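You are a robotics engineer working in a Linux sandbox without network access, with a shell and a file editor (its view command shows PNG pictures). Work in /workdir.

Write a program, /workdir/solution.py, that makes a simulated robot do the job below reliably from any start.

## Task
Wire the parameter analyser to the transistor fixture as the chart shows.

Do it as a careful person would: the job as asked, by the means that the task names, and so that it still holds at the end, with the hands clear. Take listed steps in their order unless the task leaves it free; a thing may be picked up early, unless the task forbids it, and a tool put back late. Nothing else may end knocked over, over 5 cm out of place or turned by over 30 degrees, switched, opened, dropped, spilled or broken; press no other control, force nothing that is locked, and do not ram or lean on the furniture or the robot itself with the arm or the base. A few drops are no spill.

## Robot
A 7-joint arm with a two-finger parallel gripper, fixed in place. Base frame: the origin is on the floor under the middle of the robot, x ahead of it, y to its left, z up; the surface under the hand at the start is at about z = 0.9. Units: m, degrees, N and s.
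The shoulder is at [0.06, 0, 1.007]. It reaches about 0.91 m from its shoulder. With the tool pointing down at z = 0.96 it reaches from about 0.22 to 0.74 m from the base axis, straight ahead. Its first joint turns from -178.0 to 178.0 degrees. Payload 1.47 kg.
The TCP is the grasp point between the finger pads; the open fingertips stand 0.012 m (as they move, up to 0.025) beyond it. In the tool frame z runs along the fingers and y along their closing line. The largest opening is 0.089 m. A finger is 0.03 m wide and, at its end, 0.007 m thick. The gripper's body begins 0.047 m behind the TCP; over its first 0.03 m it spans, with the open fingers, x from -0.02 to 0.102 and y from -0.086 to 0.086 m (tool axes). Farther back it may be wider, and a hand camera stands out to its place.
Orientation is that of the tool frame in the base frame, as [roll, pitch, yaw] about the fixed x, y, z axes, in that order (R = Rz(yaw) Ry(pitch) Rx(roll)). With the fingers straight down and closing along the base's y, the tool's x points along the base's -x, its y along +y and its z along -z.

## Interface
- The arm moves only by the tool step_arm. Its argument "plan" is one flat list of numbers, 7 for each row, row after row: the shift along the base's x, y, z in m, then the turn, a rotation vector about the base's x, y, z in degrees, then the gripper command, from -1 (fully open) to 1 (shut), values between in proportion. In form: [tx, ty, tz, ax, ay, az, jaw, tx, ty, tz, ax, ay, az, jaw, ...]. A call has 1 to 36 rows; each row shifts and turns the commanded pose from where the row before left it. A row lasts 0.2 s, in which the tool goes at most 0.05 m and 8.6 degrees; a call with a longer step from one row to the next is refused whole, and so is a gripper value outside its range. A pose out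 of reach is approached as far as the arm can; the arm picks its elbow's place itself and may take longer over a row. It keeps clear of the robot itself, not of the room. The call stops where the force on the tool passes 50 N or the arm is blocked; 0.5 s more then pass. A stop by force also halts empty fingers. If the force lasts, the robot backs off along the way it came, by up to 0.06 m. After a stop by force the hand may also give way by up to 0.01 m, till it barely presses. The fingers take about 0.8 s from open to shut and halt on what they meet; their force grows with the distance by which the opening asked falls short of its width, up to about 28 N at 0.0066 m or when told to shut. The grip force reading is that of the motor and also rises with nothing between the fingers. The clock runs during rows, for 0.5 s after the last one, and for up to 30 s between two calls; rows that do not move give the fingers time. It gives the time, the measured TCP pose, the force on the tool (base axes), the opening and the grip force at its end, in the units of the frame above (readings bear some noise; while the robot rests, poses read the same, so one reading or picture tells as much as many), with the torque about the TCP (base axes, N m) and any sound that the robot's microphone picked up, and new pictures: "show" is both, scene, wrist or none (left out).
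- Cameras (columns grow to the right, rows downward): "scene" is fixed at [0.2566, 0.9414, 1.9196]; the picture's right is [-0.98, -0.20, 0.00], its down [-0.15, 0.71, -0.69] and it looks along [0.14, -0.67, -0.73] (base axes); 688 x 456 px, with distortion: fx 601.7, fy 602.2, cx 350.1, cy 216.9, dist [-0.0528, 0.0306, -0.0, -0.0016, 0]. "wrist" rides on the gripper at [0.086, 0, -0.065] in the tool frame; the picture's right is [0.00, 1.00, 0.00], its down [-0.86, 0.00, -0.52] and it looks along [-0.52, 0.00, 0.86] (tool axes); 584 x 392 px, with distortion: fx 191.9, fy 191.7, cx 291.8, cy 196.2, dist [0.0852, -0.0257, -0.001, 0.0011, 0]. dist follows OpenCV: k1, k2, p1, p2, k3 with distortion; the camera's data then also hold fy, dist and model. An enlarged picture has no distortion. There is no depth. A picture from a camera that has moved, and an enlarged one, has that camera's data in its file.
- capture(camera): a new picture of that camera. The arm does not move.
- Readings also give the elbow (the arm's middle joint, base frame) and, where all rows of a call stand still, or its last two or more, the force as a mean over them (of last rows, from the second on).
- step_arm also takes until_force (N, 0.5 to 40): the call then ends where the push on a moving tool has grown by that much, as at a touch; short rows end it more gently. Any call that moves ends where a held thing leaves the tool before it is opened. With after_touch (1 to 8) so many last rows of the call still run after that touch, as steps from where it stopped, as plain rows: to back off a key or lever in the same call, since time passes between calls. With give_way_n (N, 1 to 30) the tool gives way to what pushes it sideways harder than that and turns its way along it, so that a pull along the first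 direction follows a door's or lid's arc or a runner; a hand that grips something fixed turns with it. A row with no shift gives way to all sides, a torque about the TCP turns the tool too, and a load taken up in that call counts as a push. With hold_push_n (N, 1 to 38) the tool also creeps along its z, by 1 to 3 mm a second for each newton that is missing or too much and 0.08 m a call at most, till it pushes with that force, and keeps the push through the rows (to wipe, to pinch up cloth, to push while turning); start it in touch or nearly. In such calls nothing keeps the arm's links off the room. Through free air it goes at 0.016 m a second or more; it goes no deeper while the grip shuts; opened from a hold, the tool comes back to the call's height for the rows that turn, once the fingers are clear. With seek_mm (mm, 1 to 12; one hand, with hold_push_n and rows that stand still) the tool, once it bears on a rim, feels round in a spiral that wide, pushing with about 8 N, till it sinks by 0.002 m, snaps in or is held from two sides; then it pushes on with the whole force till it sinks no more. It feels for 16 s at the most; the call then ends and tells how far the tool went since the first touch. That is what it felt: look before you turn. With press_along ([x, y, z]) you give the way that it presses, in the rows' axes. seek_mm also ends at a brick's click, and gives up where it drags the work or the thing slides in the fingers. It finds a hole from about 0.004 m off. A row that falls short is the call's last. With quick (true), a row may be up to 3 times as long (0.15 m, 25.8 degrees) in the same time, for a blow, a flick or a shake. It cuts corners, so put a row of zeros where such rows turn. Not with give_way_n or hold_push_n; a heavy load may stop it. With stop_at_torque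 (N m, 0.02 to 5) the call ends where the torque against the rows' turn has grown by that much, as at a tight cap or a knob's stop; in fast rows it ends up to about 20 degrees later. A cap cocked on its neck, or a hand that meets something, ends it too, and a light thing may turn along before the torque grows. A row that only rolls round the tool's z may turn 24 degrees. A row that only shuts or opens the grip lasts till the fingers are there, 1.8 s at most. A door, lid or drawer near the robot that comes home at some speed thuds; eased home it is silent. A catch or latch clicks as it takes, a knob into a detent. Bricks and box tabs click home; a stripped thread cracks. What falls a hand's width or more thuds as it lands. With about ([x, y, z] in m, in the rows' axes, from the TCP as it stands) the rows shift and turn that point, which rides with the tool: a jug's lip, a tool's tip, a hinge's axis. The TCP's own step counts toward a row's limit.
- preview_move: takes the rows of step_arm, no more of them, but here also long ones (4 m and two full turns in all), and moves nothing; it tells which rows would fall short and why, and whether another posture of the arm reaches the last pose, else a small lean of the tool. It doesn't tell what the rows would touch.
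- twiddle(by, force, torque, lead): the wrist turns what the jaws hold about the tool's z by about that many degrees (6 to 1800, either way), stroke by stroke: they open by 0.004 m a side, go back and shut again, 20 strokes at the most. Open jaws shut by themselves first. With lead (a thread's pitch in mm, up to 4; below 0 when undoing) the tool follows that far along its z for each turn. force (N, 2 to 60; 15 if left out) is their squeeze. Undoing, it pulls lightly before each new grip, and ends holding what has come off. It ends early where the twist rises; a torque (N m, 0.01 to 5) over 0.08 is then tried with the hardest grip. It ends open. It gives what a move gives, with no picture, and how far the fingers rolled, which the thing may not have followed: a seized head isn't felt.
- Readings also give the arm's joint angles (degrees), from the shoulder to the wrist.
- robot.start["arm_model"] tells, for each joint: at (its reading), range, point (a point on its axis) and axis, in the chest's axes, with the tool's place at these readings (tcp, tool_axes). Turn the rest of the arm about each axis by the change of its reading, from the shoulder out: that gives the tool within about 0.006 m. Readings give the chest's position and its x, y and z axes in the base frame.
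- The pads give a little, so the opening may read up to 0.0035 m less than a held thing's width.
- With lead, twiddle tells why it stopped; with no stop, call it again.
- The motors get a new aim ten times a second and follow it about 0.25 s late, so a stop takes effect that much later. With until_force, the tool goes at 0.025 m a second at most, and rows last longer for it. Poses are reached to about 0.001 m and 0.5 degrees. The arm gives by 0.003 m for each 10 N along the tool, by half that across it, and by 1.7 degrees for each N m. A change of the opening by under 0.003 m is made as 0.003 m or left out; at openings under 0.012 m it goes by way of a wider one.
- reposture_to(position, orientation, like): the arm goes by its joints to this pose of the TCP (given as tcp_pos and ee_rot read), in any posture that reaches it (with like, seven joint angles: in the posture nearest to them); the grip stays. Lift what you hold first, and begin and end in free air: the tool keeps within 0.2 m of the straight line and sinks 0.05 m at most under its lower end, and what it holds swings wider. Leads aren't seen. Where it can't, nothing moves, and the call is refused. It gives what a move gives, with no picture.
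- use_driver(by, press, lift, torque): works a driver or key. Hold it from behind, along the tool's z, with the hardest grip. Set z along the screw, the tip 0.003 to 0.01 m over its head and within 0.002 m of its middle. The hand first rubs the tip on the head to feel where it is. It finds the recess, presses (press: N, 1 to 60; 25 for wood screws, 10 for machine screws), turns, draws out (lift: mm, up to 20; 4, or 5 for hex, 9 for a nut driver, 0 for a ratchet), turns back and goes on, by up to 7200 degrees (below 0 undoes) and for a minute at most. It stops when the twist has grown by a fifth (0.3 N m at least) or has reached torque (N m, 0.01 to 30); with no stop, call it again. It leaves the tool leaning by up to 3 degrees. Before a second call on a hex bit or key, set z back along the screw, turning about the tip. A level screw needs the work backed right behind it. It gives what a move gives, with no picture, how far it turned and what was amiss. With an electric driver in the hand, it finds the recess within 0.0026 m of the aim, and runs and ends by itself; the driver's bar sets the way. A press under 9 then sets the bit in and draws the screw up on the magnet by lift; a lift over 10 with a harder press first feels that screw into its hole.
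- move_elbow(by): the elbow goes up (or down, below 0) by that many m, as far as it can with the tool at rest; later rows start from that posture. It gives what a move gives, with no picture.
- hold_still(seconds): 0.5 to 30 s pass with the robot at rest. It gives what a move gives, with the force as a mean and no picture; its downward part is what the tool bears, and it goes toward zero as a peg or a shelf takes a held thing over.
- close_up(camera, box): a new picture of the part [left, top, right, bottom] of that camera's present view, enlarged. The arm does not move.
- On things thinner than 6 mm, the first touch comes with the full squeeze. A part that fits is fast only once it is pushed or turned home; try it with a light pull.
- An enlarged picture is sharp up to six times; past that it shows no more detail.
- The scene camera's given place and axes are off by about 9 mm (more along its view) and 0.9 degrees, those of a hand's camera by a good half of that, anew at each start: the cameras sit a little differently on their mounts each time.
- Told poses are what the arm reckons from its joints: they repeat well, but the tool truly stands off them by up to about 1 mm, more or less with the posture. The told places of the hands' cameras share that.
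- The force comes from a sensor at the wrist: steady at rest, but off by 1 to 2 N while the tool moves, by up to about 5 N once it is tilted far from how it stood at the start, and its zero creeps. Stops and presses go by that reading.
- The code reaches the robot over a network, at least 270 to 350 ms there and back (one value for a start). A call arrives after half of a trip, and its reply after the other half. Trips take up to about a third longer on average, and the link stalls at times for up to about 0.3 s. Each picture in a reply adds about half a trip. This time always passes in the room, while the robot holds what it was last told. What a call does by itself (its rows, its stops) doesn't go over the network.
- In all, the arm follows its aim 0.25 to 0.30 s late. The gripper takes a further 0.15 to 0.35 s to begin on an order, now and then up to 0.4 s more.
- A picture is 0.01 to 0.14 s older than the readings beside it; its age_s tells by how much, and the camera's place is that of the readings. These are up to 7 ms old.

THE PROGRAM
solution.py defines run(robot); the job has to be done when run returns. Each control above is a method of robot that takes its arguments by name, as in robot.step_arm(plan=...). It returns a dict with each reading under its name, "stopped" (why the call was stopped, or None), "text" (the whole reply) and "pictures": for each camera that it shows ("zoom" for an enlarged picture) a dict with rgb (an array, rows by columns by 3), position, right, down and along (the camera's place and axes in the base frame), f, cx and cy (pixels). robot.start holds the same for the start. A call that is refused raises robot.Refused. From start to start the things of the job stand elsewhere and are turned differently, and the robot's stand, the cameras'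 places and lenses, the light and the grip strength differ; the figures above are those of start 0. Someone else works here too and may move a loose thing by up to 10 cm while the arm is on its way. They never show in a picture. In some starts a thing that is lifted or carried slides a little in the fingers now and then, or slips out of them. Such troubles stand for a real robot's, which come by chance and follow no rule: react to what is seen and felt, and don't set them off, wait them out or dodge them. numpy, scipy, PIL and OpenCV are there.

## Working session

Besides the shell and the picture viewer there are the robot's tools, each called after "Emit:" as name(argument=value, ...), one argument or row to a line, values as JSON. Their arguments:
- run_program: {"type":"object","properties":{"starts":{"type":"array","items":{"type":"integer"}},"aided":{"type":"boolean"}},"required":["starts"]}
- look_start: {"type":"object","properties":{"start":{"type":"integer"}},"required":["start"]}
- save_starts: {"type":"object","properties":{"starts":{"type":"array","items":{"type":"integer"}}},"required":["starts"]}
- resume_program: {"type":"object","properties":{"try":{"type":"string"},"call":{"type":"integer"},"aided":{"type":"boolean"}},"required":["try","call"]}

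Start 0 reads:
t: 0.0
tcp_pos: [0.2755, -0.2467, 1.2416]
ee_rot: [-180.0, 0.0, -180.0]
wrist_force: [0.0, 0.0, 0.0]
moment: [0.0, 0.0, 0.0]
gripper_width: 0.0888
grip_force: 0.0
joint angles: [-31.4, -19.5, -11.9, 89.4, -4.2, 109.7, 135.9]
elbow: [0.0121, 0.017, 1.3]
chest position: [-0.0001, 0.0001, 1.007]
chest axes: [[1.0, 0.0004, 0.0], [-0.0004, 1.0, 0.0], [0.0, 0.0, 1.0]]
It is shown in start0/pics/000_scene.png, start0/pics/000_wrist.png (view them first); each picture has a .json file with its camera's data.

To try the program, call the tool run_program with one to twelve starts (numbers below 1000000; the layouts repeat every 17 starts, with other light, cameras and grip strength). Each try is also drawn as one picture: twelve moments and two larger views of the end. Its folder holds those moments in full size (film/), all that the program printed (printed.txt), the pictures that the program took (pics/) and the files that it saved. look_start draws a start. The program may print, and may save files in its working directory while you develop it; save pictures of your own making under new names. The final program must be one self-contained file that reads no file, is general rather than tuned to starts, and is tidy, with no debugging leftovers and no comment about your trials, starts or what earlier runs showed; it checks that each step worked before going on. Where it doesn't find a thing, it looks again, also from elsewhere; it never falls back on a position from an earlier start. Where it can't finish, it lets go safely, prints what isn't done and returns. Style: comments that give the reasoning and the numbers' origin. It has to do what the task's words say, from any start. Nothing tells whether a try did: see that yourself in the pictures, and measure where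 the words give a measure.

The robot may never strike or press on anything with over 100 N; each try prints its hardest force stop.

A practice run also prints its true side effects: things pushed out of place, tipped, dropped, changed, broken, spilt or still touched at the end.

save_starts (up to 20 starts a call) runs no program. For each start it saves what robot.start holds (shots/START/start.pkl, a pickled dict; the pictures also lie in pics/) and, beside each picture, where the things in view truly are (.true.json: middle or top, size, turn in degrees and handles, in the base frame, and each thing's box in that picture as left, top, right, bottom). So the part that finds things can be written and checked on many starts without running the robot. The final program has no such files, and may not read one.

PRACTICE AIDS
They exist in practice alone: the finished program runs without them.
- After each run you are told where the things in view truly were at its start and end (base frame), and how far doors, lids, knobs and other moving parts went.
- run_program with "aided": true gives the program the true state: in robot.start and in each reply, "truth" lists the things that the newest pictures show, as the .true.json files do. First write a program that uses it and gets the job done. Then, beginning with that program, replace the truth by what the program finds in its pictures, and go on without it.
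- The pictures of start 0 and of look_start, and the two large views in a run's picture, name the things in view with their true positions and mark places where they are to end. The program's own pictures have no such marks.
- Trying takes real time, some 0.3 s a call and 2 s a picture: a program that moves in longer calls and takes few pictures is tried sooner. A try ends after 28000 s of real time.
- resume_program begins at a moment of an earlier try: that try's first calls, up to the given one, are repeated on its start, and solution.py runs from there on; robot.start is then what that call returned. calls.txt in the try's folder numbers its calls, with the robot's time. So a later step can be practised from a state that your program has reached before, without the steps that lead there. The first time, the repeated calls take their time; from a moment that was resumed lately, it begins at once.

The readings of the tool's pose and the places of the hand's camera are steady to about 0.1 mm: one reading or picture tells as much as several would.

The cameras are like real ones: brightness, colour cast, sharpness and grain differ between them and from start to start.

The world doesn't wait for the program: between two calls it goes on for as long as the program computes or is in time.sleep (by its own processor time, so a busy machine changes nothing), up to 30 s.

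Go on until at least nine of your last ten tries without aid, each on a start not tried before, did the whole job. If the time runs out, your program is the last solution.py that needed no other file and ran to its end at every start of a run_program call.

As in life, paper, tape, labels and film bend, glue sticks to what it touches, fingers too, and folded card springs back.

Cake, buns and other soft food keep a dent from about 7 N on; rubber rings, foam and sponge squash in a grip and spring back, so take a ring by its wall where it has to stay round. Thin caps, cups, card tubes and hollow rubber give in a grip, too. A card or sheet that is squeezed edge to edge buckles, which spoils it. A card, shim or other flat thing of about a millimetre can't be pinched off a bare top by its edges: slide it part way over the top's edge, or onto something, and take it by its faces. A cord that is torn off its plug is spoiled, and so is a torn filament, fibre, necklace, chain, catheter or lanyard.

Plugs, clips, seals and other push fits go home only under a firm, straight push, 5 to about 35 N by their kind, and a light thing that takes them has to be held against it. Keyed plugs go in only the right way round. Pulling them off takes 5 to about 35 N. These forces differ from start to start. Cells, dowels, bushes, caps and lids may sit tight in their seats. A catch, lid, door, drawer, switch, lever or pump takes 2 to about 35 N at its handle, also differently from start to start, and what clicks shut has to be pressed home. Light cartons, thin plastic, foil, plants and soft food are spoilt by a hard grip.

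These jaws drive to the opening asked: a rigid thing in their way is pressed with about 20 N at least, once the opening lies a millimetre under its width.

```bash
cd /workdir && ls -laR . | head -50 && cat start0/pics/*.json
```

```text
.:
total 16
drwxr-xr-x  4 agent agent 4096 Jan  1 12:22 .
drwxr-xr-x 22 root  root  4096 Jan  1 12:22 ..
drwxr-xr-x  2 agent agent 4096 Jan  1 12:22 pics
drwxr-xr-x  3 agent agent 4096 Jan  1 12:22 start0

./pics:
total 8
drwxr-xr-x 2 agent agent 4096 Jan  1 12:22 .
drwxr-xr-x 4 agent agent 4096 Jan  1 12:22 ..

./start0:
total 12
drwxr-xr-x 3 agent agent 4096 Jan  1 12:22 .
drwxr-xr-x 4 agent agent 4096 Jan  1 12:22 ..
drwxr-xr-x 2 agent agent 4096 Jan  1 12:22 pics

./start0/pics:
total 748
drwxr-xr-x 2 agent agent   4096 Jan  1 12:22 .
drwxr-xr-x 3 agent agent   4096 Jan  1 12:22 ..
-rw-r--r-- 1 agent agent    276 Jan  1  1970 000_scene.json
-rw-r--r-- 1 agent agent 451641 Jan  1  1970 000_scene.png
-rw-r--r-- 1 agent agent    272 Jan  1  1970 000_wrist.json
-rw-r--r-- 1 agent agent 294756 Jan  1  1970 000_wrist.png
{"position": [0.2566, 0.9414, 1.9196], "right": [-0.9795, -0.2015, 0.0], "down": [-0.1466, 0.7125, -0.6862], "along": [0.1382, -0.6721, -0.7274], "f": 601.7, "cx": 350.1, "cy": 216.9, "fy": 602.2, "dist": [-0.0528, 0.0306, -0.0, -0.0016, 0], "model": "radial", "age_s": 0.057}{"position": [0.1885, -0.2464, 1.3072], "right": [-0.001, 1.0, 0.0008], "down": [0.8564, 0.0005, 0.5164], "along": [0.5164, 0.0012, -0.8564], "f": 191.9, "cx": 291.8, "cy": 196.2, "fy": 191.7, "dist": [0.0852, -0.0257, -0.001, 0.0011, 0], "model": "radial", "age_s": 0.02}
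```

View /workdir/start0/pics/000_scene.png

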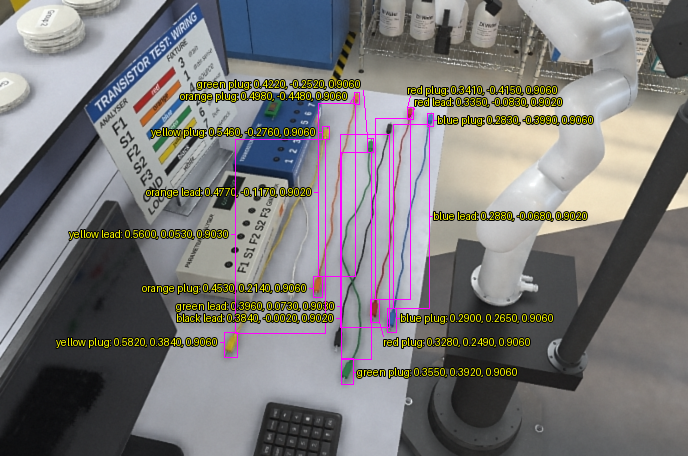

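View /workdir/start0/pics/000_wrist.png

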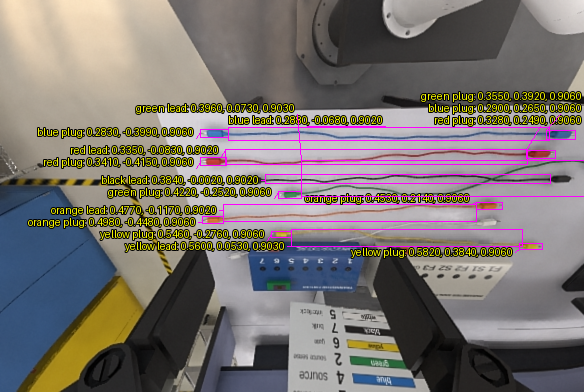

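Emit:
save_starts(
  starts=[0,1,2,3,4,5,6,7,8,9,10,11,12,13,14,15,16],
)

```text
shots/0: start.pkl, pics/000_scene.true.json, pics/000_wrist.true.json
shots/1: start.pkl, pics/000_scene.true.json, pics/000_wrist.true.json
shots/2: start.pkl, pics/000_scene.true.json, pics/000_wrist.true.json
shots/3: start.pkl, pics/000_scene.true.json, pics/000_wrist.true.json
shots/4: start.pkl, pics/000_scene.true.json, pics/000_wrist.true.json
shots/5: start.pkl, pics/000_scene.true.json, pics/000_wrist.true.json
shots/6: start.pkl, pics/000_scene.true.json, pics/000_wrist.true.json
shots/7: start.pkl, pics/000_scene.true.json, pics/000_wrist.true.json
shots/8: start.pkl, pics/000_scene.true.json, pics/000_wrist.true.json
shots/9: start.pkl, pics/000_scene.true.json, pics/000_wrist.true.json
shots/10: start.pkl, pics/000_scene.true.json, pics/000_wrist.true.json
shots/11: start.pkl, pics/000_scene.true.json, pics/000_wrist.true.json
shots/12: start.pkl, pics/000_scene.true.json, pics/000_wrist.true.json
shots/13: start.pkl, pics/000_scene.true.json, pics/000_wrist.true.json
shots/14: start.pkl, pics/000_scene.true.json, pics/000_wrist.true.json
shots/15: start.pkl, pics/000_scene.true.json, pics/000_wrist.true.json
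shots/16: start.pkl, pics/000_scene.true.json, pics/000_wrist.true.json
```

```bash
cd /workdir && ls -R shots | head -40; nproc; free -g; python3 -c "import cv2, scipy, numpy, PIL; print(cv2.__version__, scipy.__version__, numpy.__version__, PIL.__version__)"; python3 --version; pip list 2>/dev/null | head -50; fc-list | head -30
```

```text
shots:
0
1
10
11
12
13
14
15
16
2
3
4
5
6
7
8
9

shots/0:
pics
start.pkl

shots/0/pics:
000_scene.json
000_scene.png
000_scene.true.json
000_wrist.json
000_wrist.png
000_wrist.true.json

shots/1:
pics
start.pkl

shots/1/pics:
000_scene.json
000_scene.png
000_scene.true.json
000_wrist.json
2
               total        used        free      shared  buff/cache   available
Mem:               3           0           3           0           0           3
Swap:              0           0           0
4.12.0 1.16.1 2.3.5 12.3.0
Python 3.13.15bash: fc-list: command not found
```

```bash
cd /workdir && cat shots/0/pics/000_scene.true.json; echo; cat shots/0/pics/000_wrist.true.json; echo; python3 -c "
import pickle
d=pickle.load(open('shots/0/start.pkl','rb'))
for k,v in d.items():
    if k=='pictures':
        for c,p in v.items():
            print(c,{a:(b if a!='rgb' else b.shape) for a,b in p.items()})
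    else: print(k,':',v)
"; python3 -m pip list 2>/dev/null; ls $(python3 -c "import site;print(site.getsitepackages()[0])")
```

```text
{"time_s": 0.0, "things": [{"name": "red lead", "centre": [0.335, -0.083, 0.902], "corners": [[0.329, 0.224, 0.906], [0.34, -0.39, 0.906], [0.34, -0.39, 0.906], [0.329, 0.224, 0.906]], "top_z": 0.906, "box": [375, 118, 410, 299]}, {"name": "red plug", "centre": [0.328, 0.249, 0.906], "size": [0.013, 0.013, 0.054], "yaw": 1.0, "tilt": 90, "foot_top_z": [0.9, 0.913], "box": [370, 299, 379, 322]}, {"name": "red plug", "centre": [0.341, -0.415, 0.906], "size": [0.013, 0.013, 0.054], "yaw": -179.0, "tilt": 90, "foot_top_z": [0.9, 0.913], "box": [407, 107, 413, 119]}, {"name": "orange lead", "centre": [0.477, -0.117, 0.902], "corners": [[0.455, 0.189, 0.906], [0.496, -0.423, 0.906], [0.496, -0.423, 0.906], [0.455, 0.189, 0.906]], "top_z": 0.906, "box": [318, 103, 355, 276]}, {"name": "orange plug", "centre": [0.453, 0.214, 0.906], "size": [0.013, 0.013, 0.054], "yaw": 4.0, "tilt": 90, "foot_top_z": [0.9, 0.913], "box": [313, 276, 322, 297]}, {"name": "orange plug", "centre": [0.498, -0.448, 0.906], "size": [0.013, 0.013, 0.054], "yaw": -176.0, "tilt": 90, "foot_top_z": [0.9, 0.913], "box": [354, 92, 359, 104]}, {"name": "blue lead", "centre": [0.288, -0.068, 0.902], "corners": [[0.29, 0.24, 0.906], [0.283, -0.374, 0.906], [0.283, -0.374, 0.906], [0.29, 0.24, 0.906]], "top_z": 0.906, "box": [393, 124, 429, 308]}, {"name": "blue plug", "centre": [0.29, 0.265, 0.906], "size": [0.013, 0.013, 0.054], "yaw": -1.0, "tilt": 90, "foot_top_z": [0.9, 0.913], "box": [387, 308, 396, 332]}, {"name": "blue plug", "centre": [0.283, -0.399, 0.906], "size": [0.013, 0.013, 0.054], "yaw": 179.0, "tilt": 90, "foot_top_z": [0.9, 0.913], "box": [427, 113, 433, 126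]}, {"name": "green lead", "centre": [0.396, 0.073, 0.903], "corners": [[0.35, 0.367, 0.906], [0.42, -0.227, 0.906], [0.42, -0.227, 0.906], [0.35, 0.367, 0.906]], "top_z": 0.906, "box": [341, 152, 371, 359]}, {"name": "green plug", "centre": [0.355, 0.392, 0.906], "size": [0.013, 0.013, 0.054], "yaw": -11.0, "tilt": 90, "foot_top_z": [0.9, 0.913], "box": [341, 358, 353, 384]}, {"name": "green plug", "centre": [0.422, -0.252, 0.906], "size": [0.013, 0.013, 0.054], "yaw": -174.0, "tilt": 90, "foot_top_z": [0.9, 0.913], "box": [367, 138, 373, 152]}, {"name": "yellow lead", "centre": [0.56, 0.053, 0.903], "corners": [[0.545, -0.251, 0.907], [0.545, -0.251, 0.907], [0.581, 0.359, 0.906], [0.581, 0.359, 0.906]], "top_z": 0.907, "box": [235, 139, 325, 333]}, {"name": "yellow plug", "centre": [0.582, 0.384, 0.906], "size": [0.013, 0.013, 0.054], "yaw": -3.0, "tilt": 90, "foot_top_z": [0.9, 0.913], "box": [224, 332, 237, 357]}, {"name": "yellow plug", "centre": [0.546, -0.276, 0.906], "size": [0.013, 0.013, 0.054], "yaw": -178.0, "tilt": 90, "foot_top_z": [0.9, 0.913], "box": [322, 126, 329, 139]}, {"name": "black lead", "centre": [0.384, -0.002, 0.902], "corners": [[0.386, 0.305, 0.907], [0.386, -0.308, 0.906], [0.386, -0.308, 0.906], [0.386, 0.305, 0.907]], "top_z": 0.907, "box": [340, 134, 389, 327]}]}
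{"time_s": 0.0, "things": [{"name": "red lead", "centre": [0.335, -0.083, 0.902], "corners": [[0.329, 0.224, 0.906], [0.34, -0.39, 0.906], [0.34, -0.39, 0.906], [0.329, 0.224, 0.906]], "top_z": 0.906, "box": [225, 149, 527, 164]}, {"name": "red plug", "centre": [0.328, 0.249, 0.906], "size": [0.013, 0.013, 0.054], "yaw": 1.0, "tilt": 90, "foot_top_z": [0.9, 0.913], "box": [526, 150, 555, 158]}, {"name": "red plug", "centre": [0.341, -0.415, 0.906], "size": [0.013, 0.013, 0.054], "yaw": -179.0, "tilt": 90, "foot_top_z": [0.9, 0.913], "box": [200, 157, 226, 165]}, {"name": "orange lead", "centre": [0.477, -0.117, 0.902], "corners": [[0.455, 0.189, 0.906], [0.496, -0.423, 0.906], [0.496, -0.423, 0.906], [0.455, 0.189, 0.906]], "top_z": 0.906, "box": [223, 204, 476, 221]}, {"name": "orange plug", "centre": [0.453, 0.214, 0.906], "size": [0.013, 0.013, 0.054], "yaw": 4.0, "tilt": 90, "foot_top_z": [0.9, 0.913], "box": [476, 202, 502, 209]}, {"name": "orange plug", "centre": [0.498, -0.448, 0.906], "size": [0.013, 0.013, 0.054], "yaw": -176.0, "tilt": 90, "foot_top_z": [0.9, 0.913], "box": [202, 216, 223, 223]}, {"name": "blue lead", "centre": [0.288, -0.068, 0.902], "corners": [[0.29, 0.24, 0.906], [0.283, -0.374, 0.906], [0.283, -0.374, 0.906], [0.29, 0.24, 0.906]], "top_z": 0.906, "box": [228, 127, 549, 140]}, {"name": "blue plug", "centre": [0.29, 0.265, 0.906], "size": [0.013, 0.013, 0.054], "yaw": -1.0, "tilt": 90, "foot_top_z": [0.9, 0.913], "box": [546, 130, 575, 139]}, {"name": "blue plug", "centre": [0.283, -0.399, 0.906], "size": [0.013, 0.013, 0.054], "yaw": 179.0, "tilt": 90, "foot_top_z": [0.9, 0.913], "box": [200, 129, 228, 137]}, {"name": "green lead", "centre": [0.396, 0.073, 0.903], "corners": [[0.35, 0.367, 0.906], [0.42, -0.227, 0.906], [0.42, -0.227, 0.906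], [0.35, 0.367, 0.906]], "top_z": 0.906, "box": [301, 160, 590, 196]}, {"name": "green plug", "centre": [0.355, 0.392, 0.906], "size": [0.013, 0.013, 0.054], "yaw": -11.0, "tilt": 90, "foot_top_z": [0.9, 0.913], "box": [588, 161, 609, 171]}, {"name": "green plug", "centre": [0.422, -0.252, 0.906], "size": [0.013, 0.013, 0.054], "yaw": -174.0, "tilt": 90, "foot_top_z": [0.9, 0.913], "box": [278, 191, 301, 198]}, {"name": "yellow lead", "centre": [0.56, 0.053, 0.903], "corners": [[0.545, -0.251, 0.907], [0.545, -0.251, 0.907], [0.581, 0.359, 0.906], [0.581, 0.359, 0.906]], "top_z": 0.907, "box": [291, 229, 522, 246]}, {"name": "yellow plug", "centre": [0.582, 0.384, 0.906], "size": [0.013, 0.013, 0.054], "yaw": -3.0, "tilt": 90, "foot_top_z": [0.9, 0.913], "box": [519, 243, 542, 249]}, {"name": "yellow plug", "centre": [0.546, -0.276, 0.906], "size": [0.013, 0.013, 0.054], "yaw": -178.0, "tilt": 90, "foot_top_z": [0.9, 0.913], "box": [271, 231, 291, 237]}, {"name": "black lead", "centre": [0.384, -0.002, 0.902], "corners": [[0.386, 0.305, 0.907], [0.386, -0.308, 0.906], [0.386, -0.308, 0.906], [0.386, 0.305, 0.907]], "top_z": 0.907, "box": [265, 174, 550, 183]}]}
stopped : None
text : t: 0.0
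tcp_pos: [0.2755, -0.2467, 1.2416]
ee_rot: [-180.0, 0.0, -180.0]
wrist_force: [0.0, 0.0, 0.0]
moment: [0.0, 0.0, 0.0]
gripper_width: 0.0888
grip_force: 0.0
joint angles: [-31.4, -19.5, -11.9, 89.4, -4.2, 109.7, 135.9]
elbow: [0.0121, 0.017, 1.3]
chest position: [-0.0001, 0.0001, 1.007]
chest axes: [[1.0, 0.0004, 0.0], [-0.0004, 1.0, 0.0], [0.0, 0.0, 1.0]]
t : 0.0
tcp_pos : [0.2755, -0.2467, 1.2416]
ee_rot : [-180.0, 0.0, -180.0]
wrist_force : [0.0, 0.0, 0.0]
moment : [0.0, 0.0, 0.0]
gripper_width : 0.0888
grip_force : 0.0
joint angles : [-31.4, -19.5, -11.9, 89.4, -4.2, 109.7, 135.9]
elbow : [0.0121, 0.017, 1.3]
chest position : [-0.0001, 0.0001, 1.007]
chest axes : [[1.0, 0.0004, 0.0], [-0.0004, 1.0, 0.0], [0.0, 0.0, 1.0]]
scene {'position': array([0.2566, 0.9414, 1.9196]), 'right': array([-0.9795, -0.2015,  0.    ]), 'down': array([-0.1466,  0.7125, -0.6862]), 'along': array([ 0.1382, -0.6721, -0.7274]), 'f': 601.7, 'cx': 350.1, 'cy': 216.9, 'fy': 602.2, 'dist': array([-0.0528,  0.0306, -0.    , -0.0016,  0.    ]), 'model': 'radial', 'age_s': 0.057, 'rgb': (456, 688, 3)}
wrist {'position': array([ 0.1885, -0.2464,  1.3072]), 'right': array([-1.e-03,  1.e+00,  8.e-04]), 'down': array([8.564e-01, 5.000e-04, 5.164e-01]), 'along': array([ 0.5164,  0.0012, -0.8564]), 'f': 191.9, 'cx': 291.8, 'cy': 196.2, 'fy': 191.7, 'dist': array([ 0.0852, -0.0257, -0.001 ,  0.0011,  0.    ]), 'model': 'radial', 'age_s': 0.02, 'rgb': (392, 584, 3)}
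arm_model : {'at': [-31.43, -19.55, -11.93, 89.41, -4.21, 109.74, 135.93], 'range': [[-175.0, 175.0], [-116.0, 118.0], [-175.0, 175.0], [-3.0, 181.0], [-175.0, 175.0], [-95.0, 178.0], [-175.0, 175.0]], 'point': [[0.06, 0.0, 0.0], [0.06, 0.0, 0.0], [-0.0237, 0.0511, 0.2761], [0.012, 0.0166, 0.2933], [0.2208, -0.1938, 0.4815], [0.2208, -0.1938, 0.4815], [0.2753, -0.2466, 0.3844]], 'axis': [[0.0, 0.0, 1.0], [0.5214, 0.8533, 0.0], [-0.2855, 0.1745, 0.9424], [0.6764, 0.7332, 0.0692], [0.6759, -0.6554, 0.337], [0.6961, 0.718, 0.0001], [-0.0005, 0.0006, -1.0]], 'slides': [False, False, False, False, False, False, False], 'tcp': [0.2753, -0.2466, 0.2346], 'tool_axes': [[-1.0, 0.0008, 0.0005], [0.0008, 1.0, 0.0006], [-0.0005, 0.0006, -1.0]]}
OpenGL
PIL
__pycache__
absl
absl_py-2.2.2.dist-info
etils
etils-1.12.0.dist-info
fsspec
fsspec-2024.12.0.dist-info
glfw
glfw-2.10.0.dist-info
importlib_resources
importlib_resources-6.4.4.dist-info
mujoco
mujoco-3.10.0.dist-info
mujoco.libs
numpy
numpy-2.3.5.dist-info
numpy.libs
pillow-12.3.0.dist-info
pillow.libs
pyopengl-3.1.10.dist-info
scipy
scipy-1.16.1.dist-info
scipy.libs
typing_extensions-4.15.0.dist-info
typing_extensions.py
zipp
zipp-3.21.0.dist-info
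```

```bash
cd /workdir && mkdir -p v && python3 -c "
import cv2, numpy as np
for g,(a,b) in enumerate([(0,6),(6,12),(12,17)]):
    ims=[cv2.imread(f'shots/{i}/pics/000_scene.png') for i in range(a,b)]
    print([i.shape for i in ims])
    while len(ims)<6: ims.append(np.zeros_like(ims[0]))
    cv2.imwrite(f'v/scenes{g}.png',np.vstack([np.hstack(ims[i:i+2]) for i in (0,2,4)]))
"
```

```text
[(456, 688, 3), (456, 688, 3), (456, 688, 3), (456, 688, 3), (456, 688, 3), (456, 688, 3)]
[(456, 688, 3), (456, 688, 3), (456, 688, 3), (456, 688, 3), (456, 688, 3), (456, 688, 3)]
[(456, 688, 3), (456, 688, 3), (456, 688, 3), (456, 688, 3), (456, 688, 3)]
```

View /workdir/v/scenes0.png

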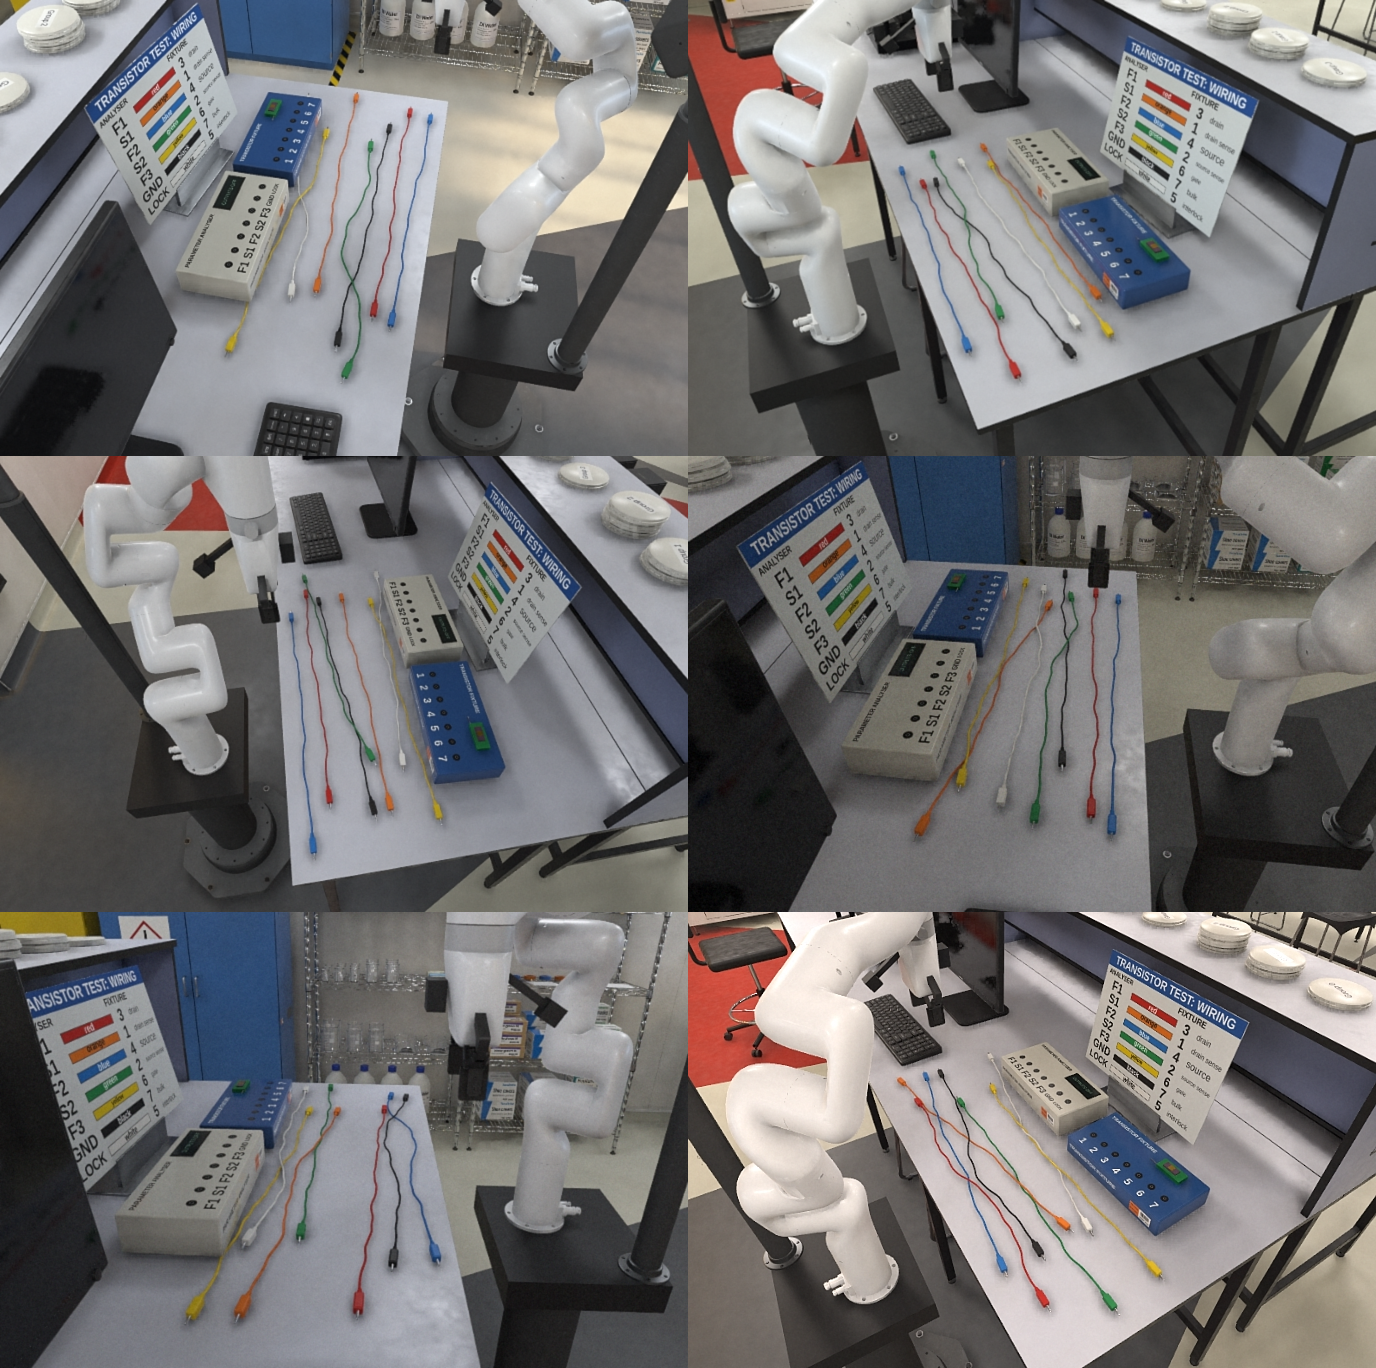

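View /workdir/v/scenes1.png

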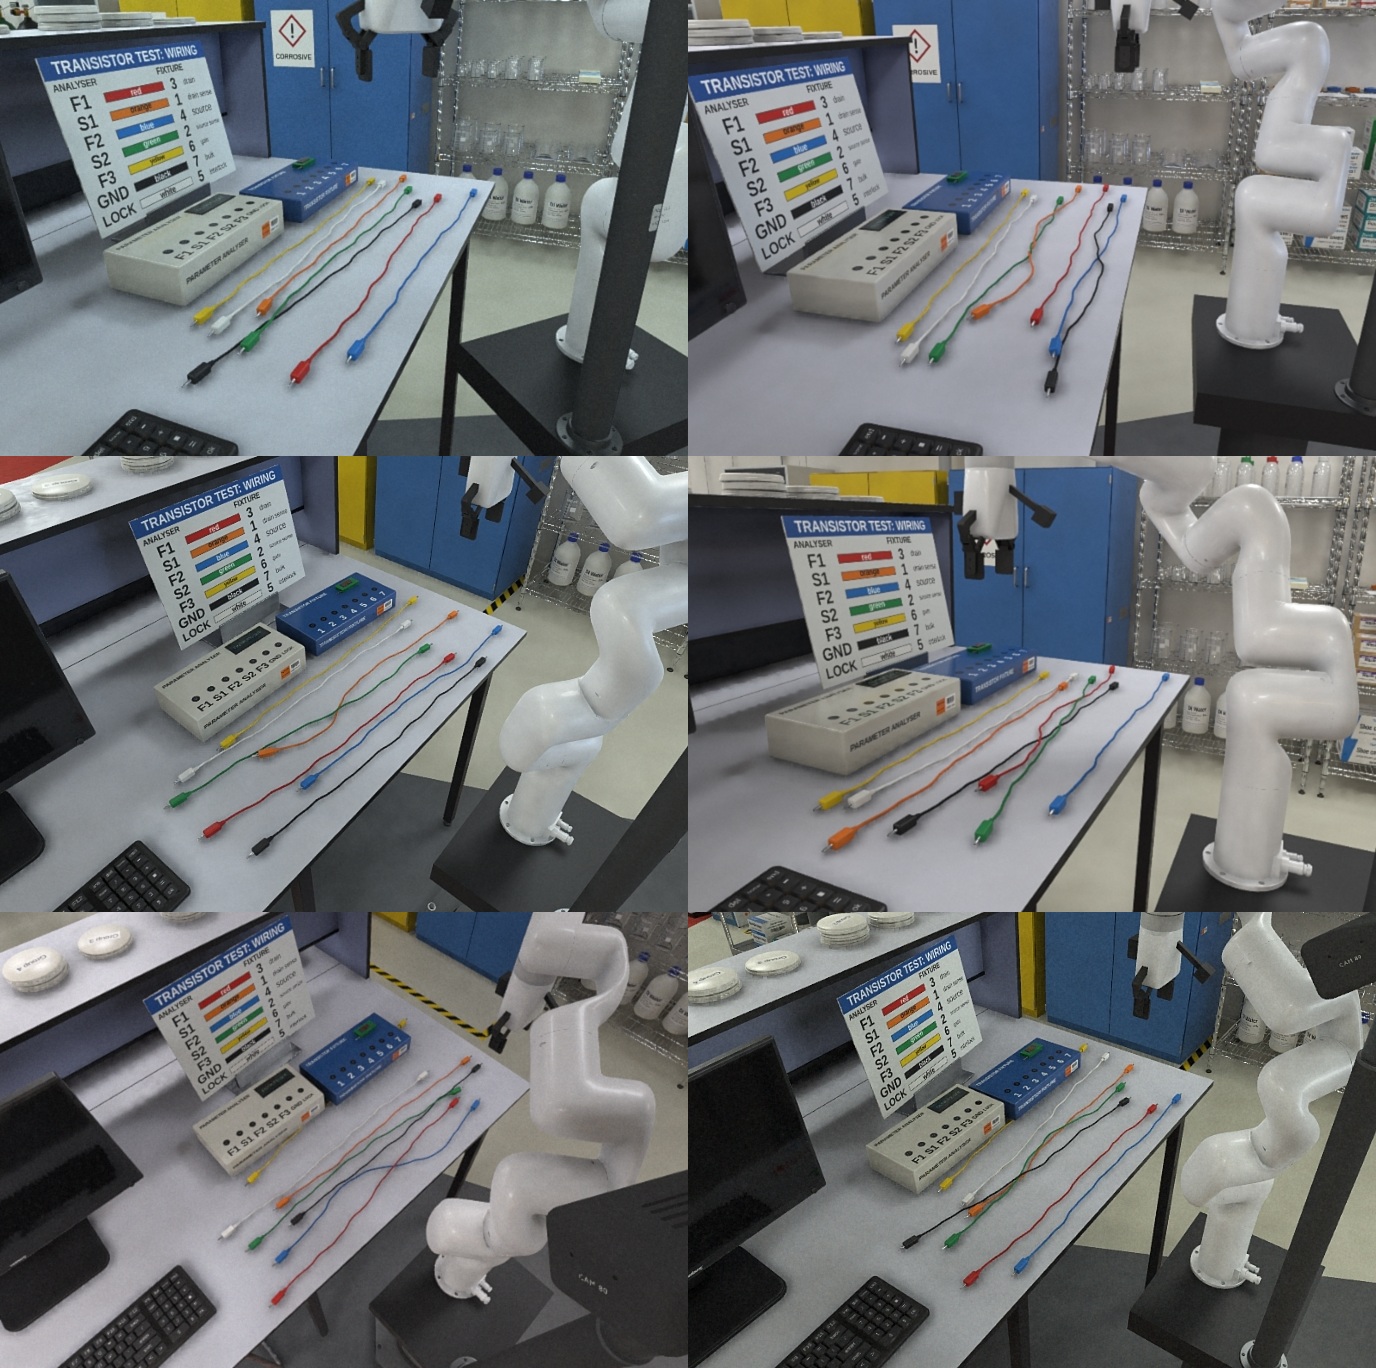

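View /workdir/v/scenes2.png

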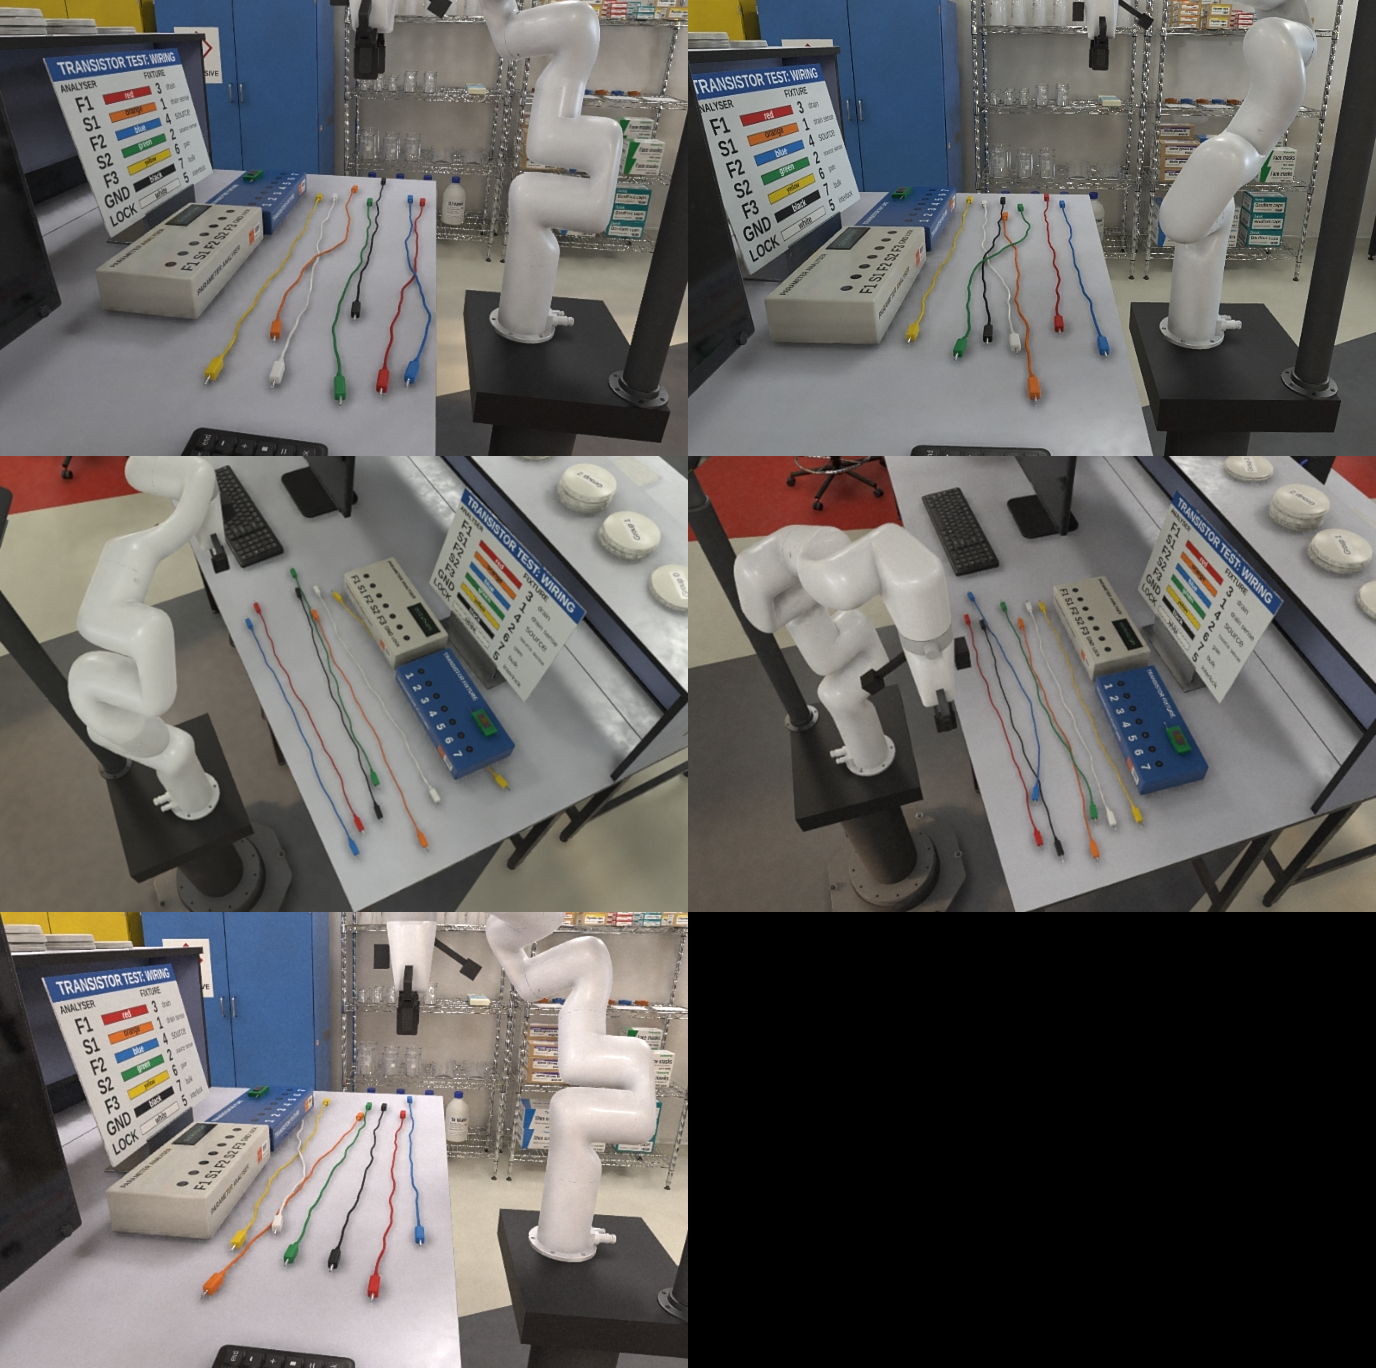

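```bash
cd /workdir && python3 -c "
import cv2, numpy as np, json, pickle
for g,(a,b) in enumerate([(0,6),(6,12),(12,17)]):
    ims=[cv2.imread(f'shots/{i}/pics/000_wrist.png') for i in range(a,b)]
    while len(ims)<6: ims.append(np.zeros_like(ims[0]))
    cv2.imwrite(f'v/wrists{g}.png',np.vstack([np.hstack(ims[i:i+2]) for i in (0,2,4)]))
for i in range(17):
    d=pickle.load(open(f'shots/{i}/start.pkl','rb'))
    print(i,d['tcp_pos'],d['ee_rot'],d['chest position'],d['joint angles'],d['pictures']['scene']['position'], d['pictures']['wrist']['f'])
    seen={}
    for c in ('scene','wrist'):
        for t in json.load(open(f'shots/{i}/pics/000_{c}.true.json'))['things']:
            if 'lead' not in t['name']: seen[(t['name'],tuple(t['centre']))]=t
    print('   ',' | '.join(f\"{k[0][:3]} {k[1][0]:.3f} {k[1][1]:.3f} {k[1][2]:.3f} {t.get('yaw')}\" for k,t in sorted(seen.items())))
"
```

```text
0 [0.2755, -0.2467, 1.2416] [-180.0, 0.0, -180.0] [-0.0001, 0.0001, 1.007] [-31.4, -19.5, -11.9, 89.4, -4.2, 109.7, 135.9] [0.2566 0.9414 1.9196] 191.9
    blu 0.283 -0.399 0.906 179.0 | blu 0.290 0.265 0.906 -1.0 | gre 0.355 0.392 0.906 -11.0 | gre 0.422 -0.252 0.906 -174.0 | ora 0.453 0.214 0.906 4.0 | ora 0.498 -0.448 0.906 -176.0 | red 0.328 0.249 0.906 1.0 | red 0.341 -0.415 0.906 -179.0 | yel 0.546 -0.276 0.906 -178.0 | yel 0.582 0.384 0.906 -3.0
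1 [0.3768, 0.1055, 1.2358] [-179.9, 0.0, 180.0] [-0.0001, 0.0, 1.0069] [77.5, -26.6, -36.9, 89.4, -16.9, 111.6, -142.8] [ 0.1156 -1.0696  1.7135] 191.9
    blu 0.275 -0.330 0.906 178.0 | blu 0.299 0.334 0.906 -2.0 | gre 0.358 -0.274 0.906 174.0 | gre 0.396 0.386 0.906 -4.0 | ora 0.537 0.366 0.906 1.0 | ora 0.550 -0.298 0.906 -179.0 | red 0.334 0.245 0.906 0.0 | red 0.335 -0.419 0.906 -180.0 | yel 0.524 -0.397 0.906 -180.0 | yel 0.524 0.267 0.906 0.0
2 [0.3201, -0.004, 1.2696] [-179.9, 0.0, 180.0] [-0.0002, -0.0, 1.0071] [-84.5, -43.5, 32.0, 87.1, 27.7, 128.3, 138.0] [ 0.3884 -0.5787  1.7495] 191.9
    blu 0.336 0.329 0.906 0.0 | blu 0.337 -0.335 0.906 -180.0 | gre 0.390 0.499 0.906 7.0 | gre 0.487 -0.157 0.907 -163.0 | ora 0.496 0.390 0.906 1.0 | ora 0.506 -0.274 0.906 -179.0 | red 0.381 -0.239 0.906 179.0 | red 0.388 0.425 0.906 -1.0 | yel 0.581 0.354 0.906 3.0 | yel 0.602 -0.309 0.906 -179.0
3 [0.3909, 0.0278, 1.1724] [-180.0, 0.0, -179.8] [-0.0, -0.0001, 1.007] [-81.6, -49.7, 43.2, 103.2, 34.6, 113.2, 144.7] [0.3901 0.7698 1.5414] 191.9
    blu 0.339 -0.333 0.906 180.0 | blu 0.345 0.330 0.906 0.0 | gre 0.457 -0.332 0.906 -168.0 | gre 0.460 0.324 0.906 0.0 | ora 0.507 -0.284 0.906 170.0 | ora 0.624 0.366 0.906 -8.0 | red 0.376 0.305 0.906 2.0 | red 0.396 -0.359 0.906 -178.0 | yel 0.581 -0.392 0.906 179.0 | yel 0.587 0.270 0.907 4.0
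4 [0.3036, 0.3497, 1.17] [-179.9, 0.0, -179.9] [0.0001, -0.0, 1.007] [54.7, -6.7, 0.4, 90.7, 0.0, 96.1, -125.0] [0.4268 0.9673 1.3564] 191.9
    blu 0.322 0.357 0.906 5.0 | blu 0.372 -0.294 0.906 170.0 | gre 0.522 0.315 0.906 1.0 | gre 0.534 -0.348 0.906 -179.0 | ora 0.503 -0.178 0.906 173.0 | ora 0.573 0.478 0.906 -6.0 | red 0.390 -0.199 0.906 178.0 | red 0.429 0.464 0.906 -1.0 | yel 0.570 -0.175 0.906 174.0 | yel 0.632 0.485 0.906 -5.0
5 [0.3505, 0.1746, 1.2469] [180.0, -0.1, -180.0] [0.0001, 0.0001, 1.0068] [70.1, -19.1, -27.1, 85.8, -9.2, 111.2, -139.1] [ 0.1016 -0.6782  1.6992] 191.9
    blu 0.292 -0.218 0.906 172.0 | blu 0.386 0.438 0.906 -8.0 | gre 0.422 -0.385 0.906 180.0 | gre 0.424 0.279 0.906 -1.0 | ora 0.318 0.452 0.906 11.0 | ora 0.445 -0.198 0.906 -168.0 | red 0.323 -0.317 0.906 179.0 | red 0.327 0.339 0.906 3.0 | yel 0.525 0.287 0.906 -11.0 | yel 0.535 -0.375 0.906 -179.0
6 [0.1405, 0.3653, 1.2353] [180.0, 0.1, 180.0] [0.0001, 0.0, 1.0071] [76.6, -11.1, 0.9, 83.5, 0.1, 107.6, -102.6] [-0.5065  0.7019  1.3277] 191.9
    blu 0.010 0.485 0.906 43.0 | blu 0.460 -0.003 0.906 -137.0 | gre 0.080 0.606 0.907 47.0 | gre 0.539 0.127 0.906 -137.0 | ora 0.158 0.568 0.906 52.0 | ora 0.625 0.096 0.906 -134.0 | red -0.004 0.563 0.906 45.0 | red 0.463 0.092 0.906 -135.0 | yel 0.168 0.655 0.906 44.0 | yel 0.634 0.181 0.906 -136.0
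7 [0.3165, 0.0501, 1.2484] [-180.0, 0.0, -180.0] [-0.0001, -0.0001, 1.0069] [73.3, -38.9, -28.3, 94.5, -20.0, 119.4, -139.6] [0.2318 0.9775 1.3107] 191.9
    blu 0.341 -0.276 0.906 178.0 | blu 0.364 0.386 0.909 6.0 | gre 0.488 -0.226 0.906 -179.0 | gre 0.512 0.433 0.906 1.0 | ora 0.462 -0.327 0.906 -179.0 | ora 0.494 0.320 0.906 -23.0 | red 0.395 -0.350 0.906 179.0 | red 0.408 0.314 0.906 -1.0 | yel 0.576 0.398 0.906 1.0 | yel 0.587 -0.266 0.906 -179.0
8 [0.3617, -0.1504, 1.262] [-180.0, 0.0, 180.0] [-0.0001, 0.0, 1.0071] [-38.1, -15.0, 8.4, 81.8, 2.4, 113.0, 150.9] [-0.0109  0.6816  1.6572] 191.9
    blu 0.351 -0.345 0.906 177.0 | blu 0.398 0.315 0.906 -4.0 | gre 0.452 -0.159 0.906 171.0 | gre 0.550 0.495 0.906 -8.0 | ora 0.474 -0.328 0.906 176.0 | ora 0.510 0.317 0.906 -31.0 | red 0.386 -0.167 0.906 173.0 | red 0.455 0.493 0.906 -8.0 | yel 0.588 0.349 0.906 1.0 | yel 0.596 -0.315 0.906 -179.0
9 [0.4898, 0.0243, 1.1717] [180.0, 0.1, -180.0] [0.0001, 0.0, 1.007] [104.7, -39.0, -63.7, 86.9, -36.6, 108.7, -146.2] [0.0445 0.8256 1.2548] 191.9
    blu 0.282 0.231 0.906 0.0 | blu 0.286 -0.433 0.906 -180.0 | gre 0.334 0.324 0.906 9.0 | gre 0.429 -0.333 0.906 -175.0 | ora 0.468 -0.256 0.906 180.0 | ora 0.468 0.408 0.906 0.0 | red 0.390 0.217 0.906 -7.0 | red 0.415 -0.438 0.906 -169.0 | yel 0.538 -0.317 0.906 180.0 | yel 0.541 0.347 0.906 0.0
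10 [0.2795, -0.2913, 1.2057] [180.0, 0.0, -180.0] [0.0, -0.0001, 1.0072] [-52.3, -15.8, -0.5, 93.4, -0.2, 102.4, 127.2] [0.0302 0.3912 1.8343] 191.9
    blu 0.307 -0.322 0.906 -172.0 | blu 0.342 0.315 0.906 4.0 | gre 0.373 -0.322 0.907 168.0 | gre 0.406 0.339 0.906 2.0 | ora 0.425 -0.429 0.906 179.0 | ora 0.441 0.234 0.906 -1.0 | red 0.280 0.374 0.906 6.0 | red 0.351 -0.286 0.906 -176.0 | yel 0.541 0.245 0.906 10.0 | yel 0.656 -0.409 0.907 -170.0
11 [0.314, -0.0631, 1.2758] [-180.0, 0.0, 180.0] [0.0, 0.0, 1.007] [-42.1, -27.4, 15.0, 87.6, 7.8, 118.8, 155.0] [-0.1515  0.9188  1.7869] 191.9
    blu 0.329 0.358 0.906 0.0 | blu 0.332 -0.306 0.906 -180.0 | gre 0.477 -0.269 0.906 180.0 | gre 0.477 0.387 0.906 -1.0 | ora 0.494 0.298 0.906 -7.0 | ora 0.503 -0.363 0.906 -179.0 | red 0.362 -0.229 0.906 178.0 | red 0.386 0.435 0.906 -2.0 | yel 0.597 0.274 0.906 6.0 | yel 0.668 -0.386 0.906 -174.0
12 [0.3556, 0.1638, 1.2392] [180.0, -0.1, -180.0] [-0.0001, -0.0, 1.007] [72.8, -21.3, -29.7, 88.1, -11.0, 110.2, -138.9] [0.2703 0.9123 1.3   ] 191.9
    blu 0.270 0.398 0.906 -11.0 | blu 0.303 -0.260 0.906 -177.0 | gre 0.349 0.440 0.906 12.0 | gre 0.397 -0.219 0.906 -176.0 | ora 0.447 -0.313 0.906 177.0 | ora 0.456 0.338 0.906 11.0 | red 0.273 -0.242 0.906 178.0 | red 0.302 0.420 0.906 0.0 | yel 0.505 0.433 0.906 1.0 | yel 0.521 -0.231 0.906 -179.0
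13 [0.2504, -0.2007, 1.2518] [-180.0, 0.0, -179.9] [0.0, -0.0001, 1.007] [-36.6, -26.7, -5.7, 93.3, -2.8, 113.3, 137.2] [0.3516 0.9588 1.302 ] 191.9
    blu 0.273 0.327 0.906 4.0 | blu 0.316 -0.335 0.906 -176.0 | gre 0.418 -0.303 0.906 -172.0 | gre 0.464 0.339 0.906 -4.0 | ora 0.363 0.424 0.906 7.0 | ora 0.450 -0.233 0.906 -178.0 | red 0.332 0.270 0.906 2.0 | red 0.355 -0.394 0.906 -178.0 | yel 0.536 0.301 0.906 1.0 | yel 0.551 -0.362 0.906 -179.0
14 [0.2956, 0.2373, 1.2732] [-180.0, 0.0, 179.9] [-0.0001, -0.0, 1.0069] [44.0, -13.7, 0.8, 78.5, 0.2, 115.2, -135.0] [ 0.1815 -0.6726  2.1352] 191.9
    blu 0.344 -0.335 0.906 180.0 | blu 0.346 0.329 0.906 0.0 | gre 0.453 -0.214 0.906 174.0 | gre 0.521 0.446 0.906 -4.0 | ora 0.483 -0.382 0.906 177.0 | ora 0.517 0.281 0.906 -4.0 | red 0.376 -0.293 0.906 179.0 | red 0.385 0.371 0.906 -1.0 | yel 0.596 0.314 0.906 10.0 | yel 0.706 -0.341 0.908 -171.0
15 [0.2429, -0.307, 1.2601] [179.9, -0.1, -180.0] [-0.0001, 0.0001, 1.007] [-48.3, -11.3, -8.6, 78.7, -1.8, 112.6, 122.6] [ 0.2166 -0.9196  1.9944] 191.9
    blu 0.399 -0.325 0.907 157.0 | blu 0.415 0.328 0.906 8.0 | gre 0.491 0.260 0.906 0.0 | gre 0.500 -0.402 0.906 168.0 | ora 0.472 -0.480 0.906 174.0 | ora 0.517 0.181 0.906 -4.0 | red 0.374 -0.423 0.906 179.0 | red 0.384 0.241 0.906 -1.0 | yel 0.584 -0.437 0.906 179.0 | yel 0.593 0.227 0.906 -1.0
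16 [0.3707, 0.0807, 1.1729] [-180.0, 0.0, -180.0] [0.0002, -0.0, 1.0071] [84.5, -41.8, -39.0, 105.9, -26.0, 107.1, -134.8] [0.3389 0.9216 1.3062] 191.9
    blu 0.337 0.280 0.906 3.0 | blu 0.377 -0.383 0.906 -177.0 | gre 0.475 -0.312 0.906 179.0 | gre 0.505 0.352 0.906 -3.0 | ora 0.486 -0.228 0.906 173.0 | ora 0.582 0.429 0.906 -8.0 | red 0.388 -0.258 0.906 180.0 | red 0.389 0.406 0.906 0.0 | yel 0.585 -0.333 0.906 -180.0 | yel 0.585 0.329 0.906 -1.0
```

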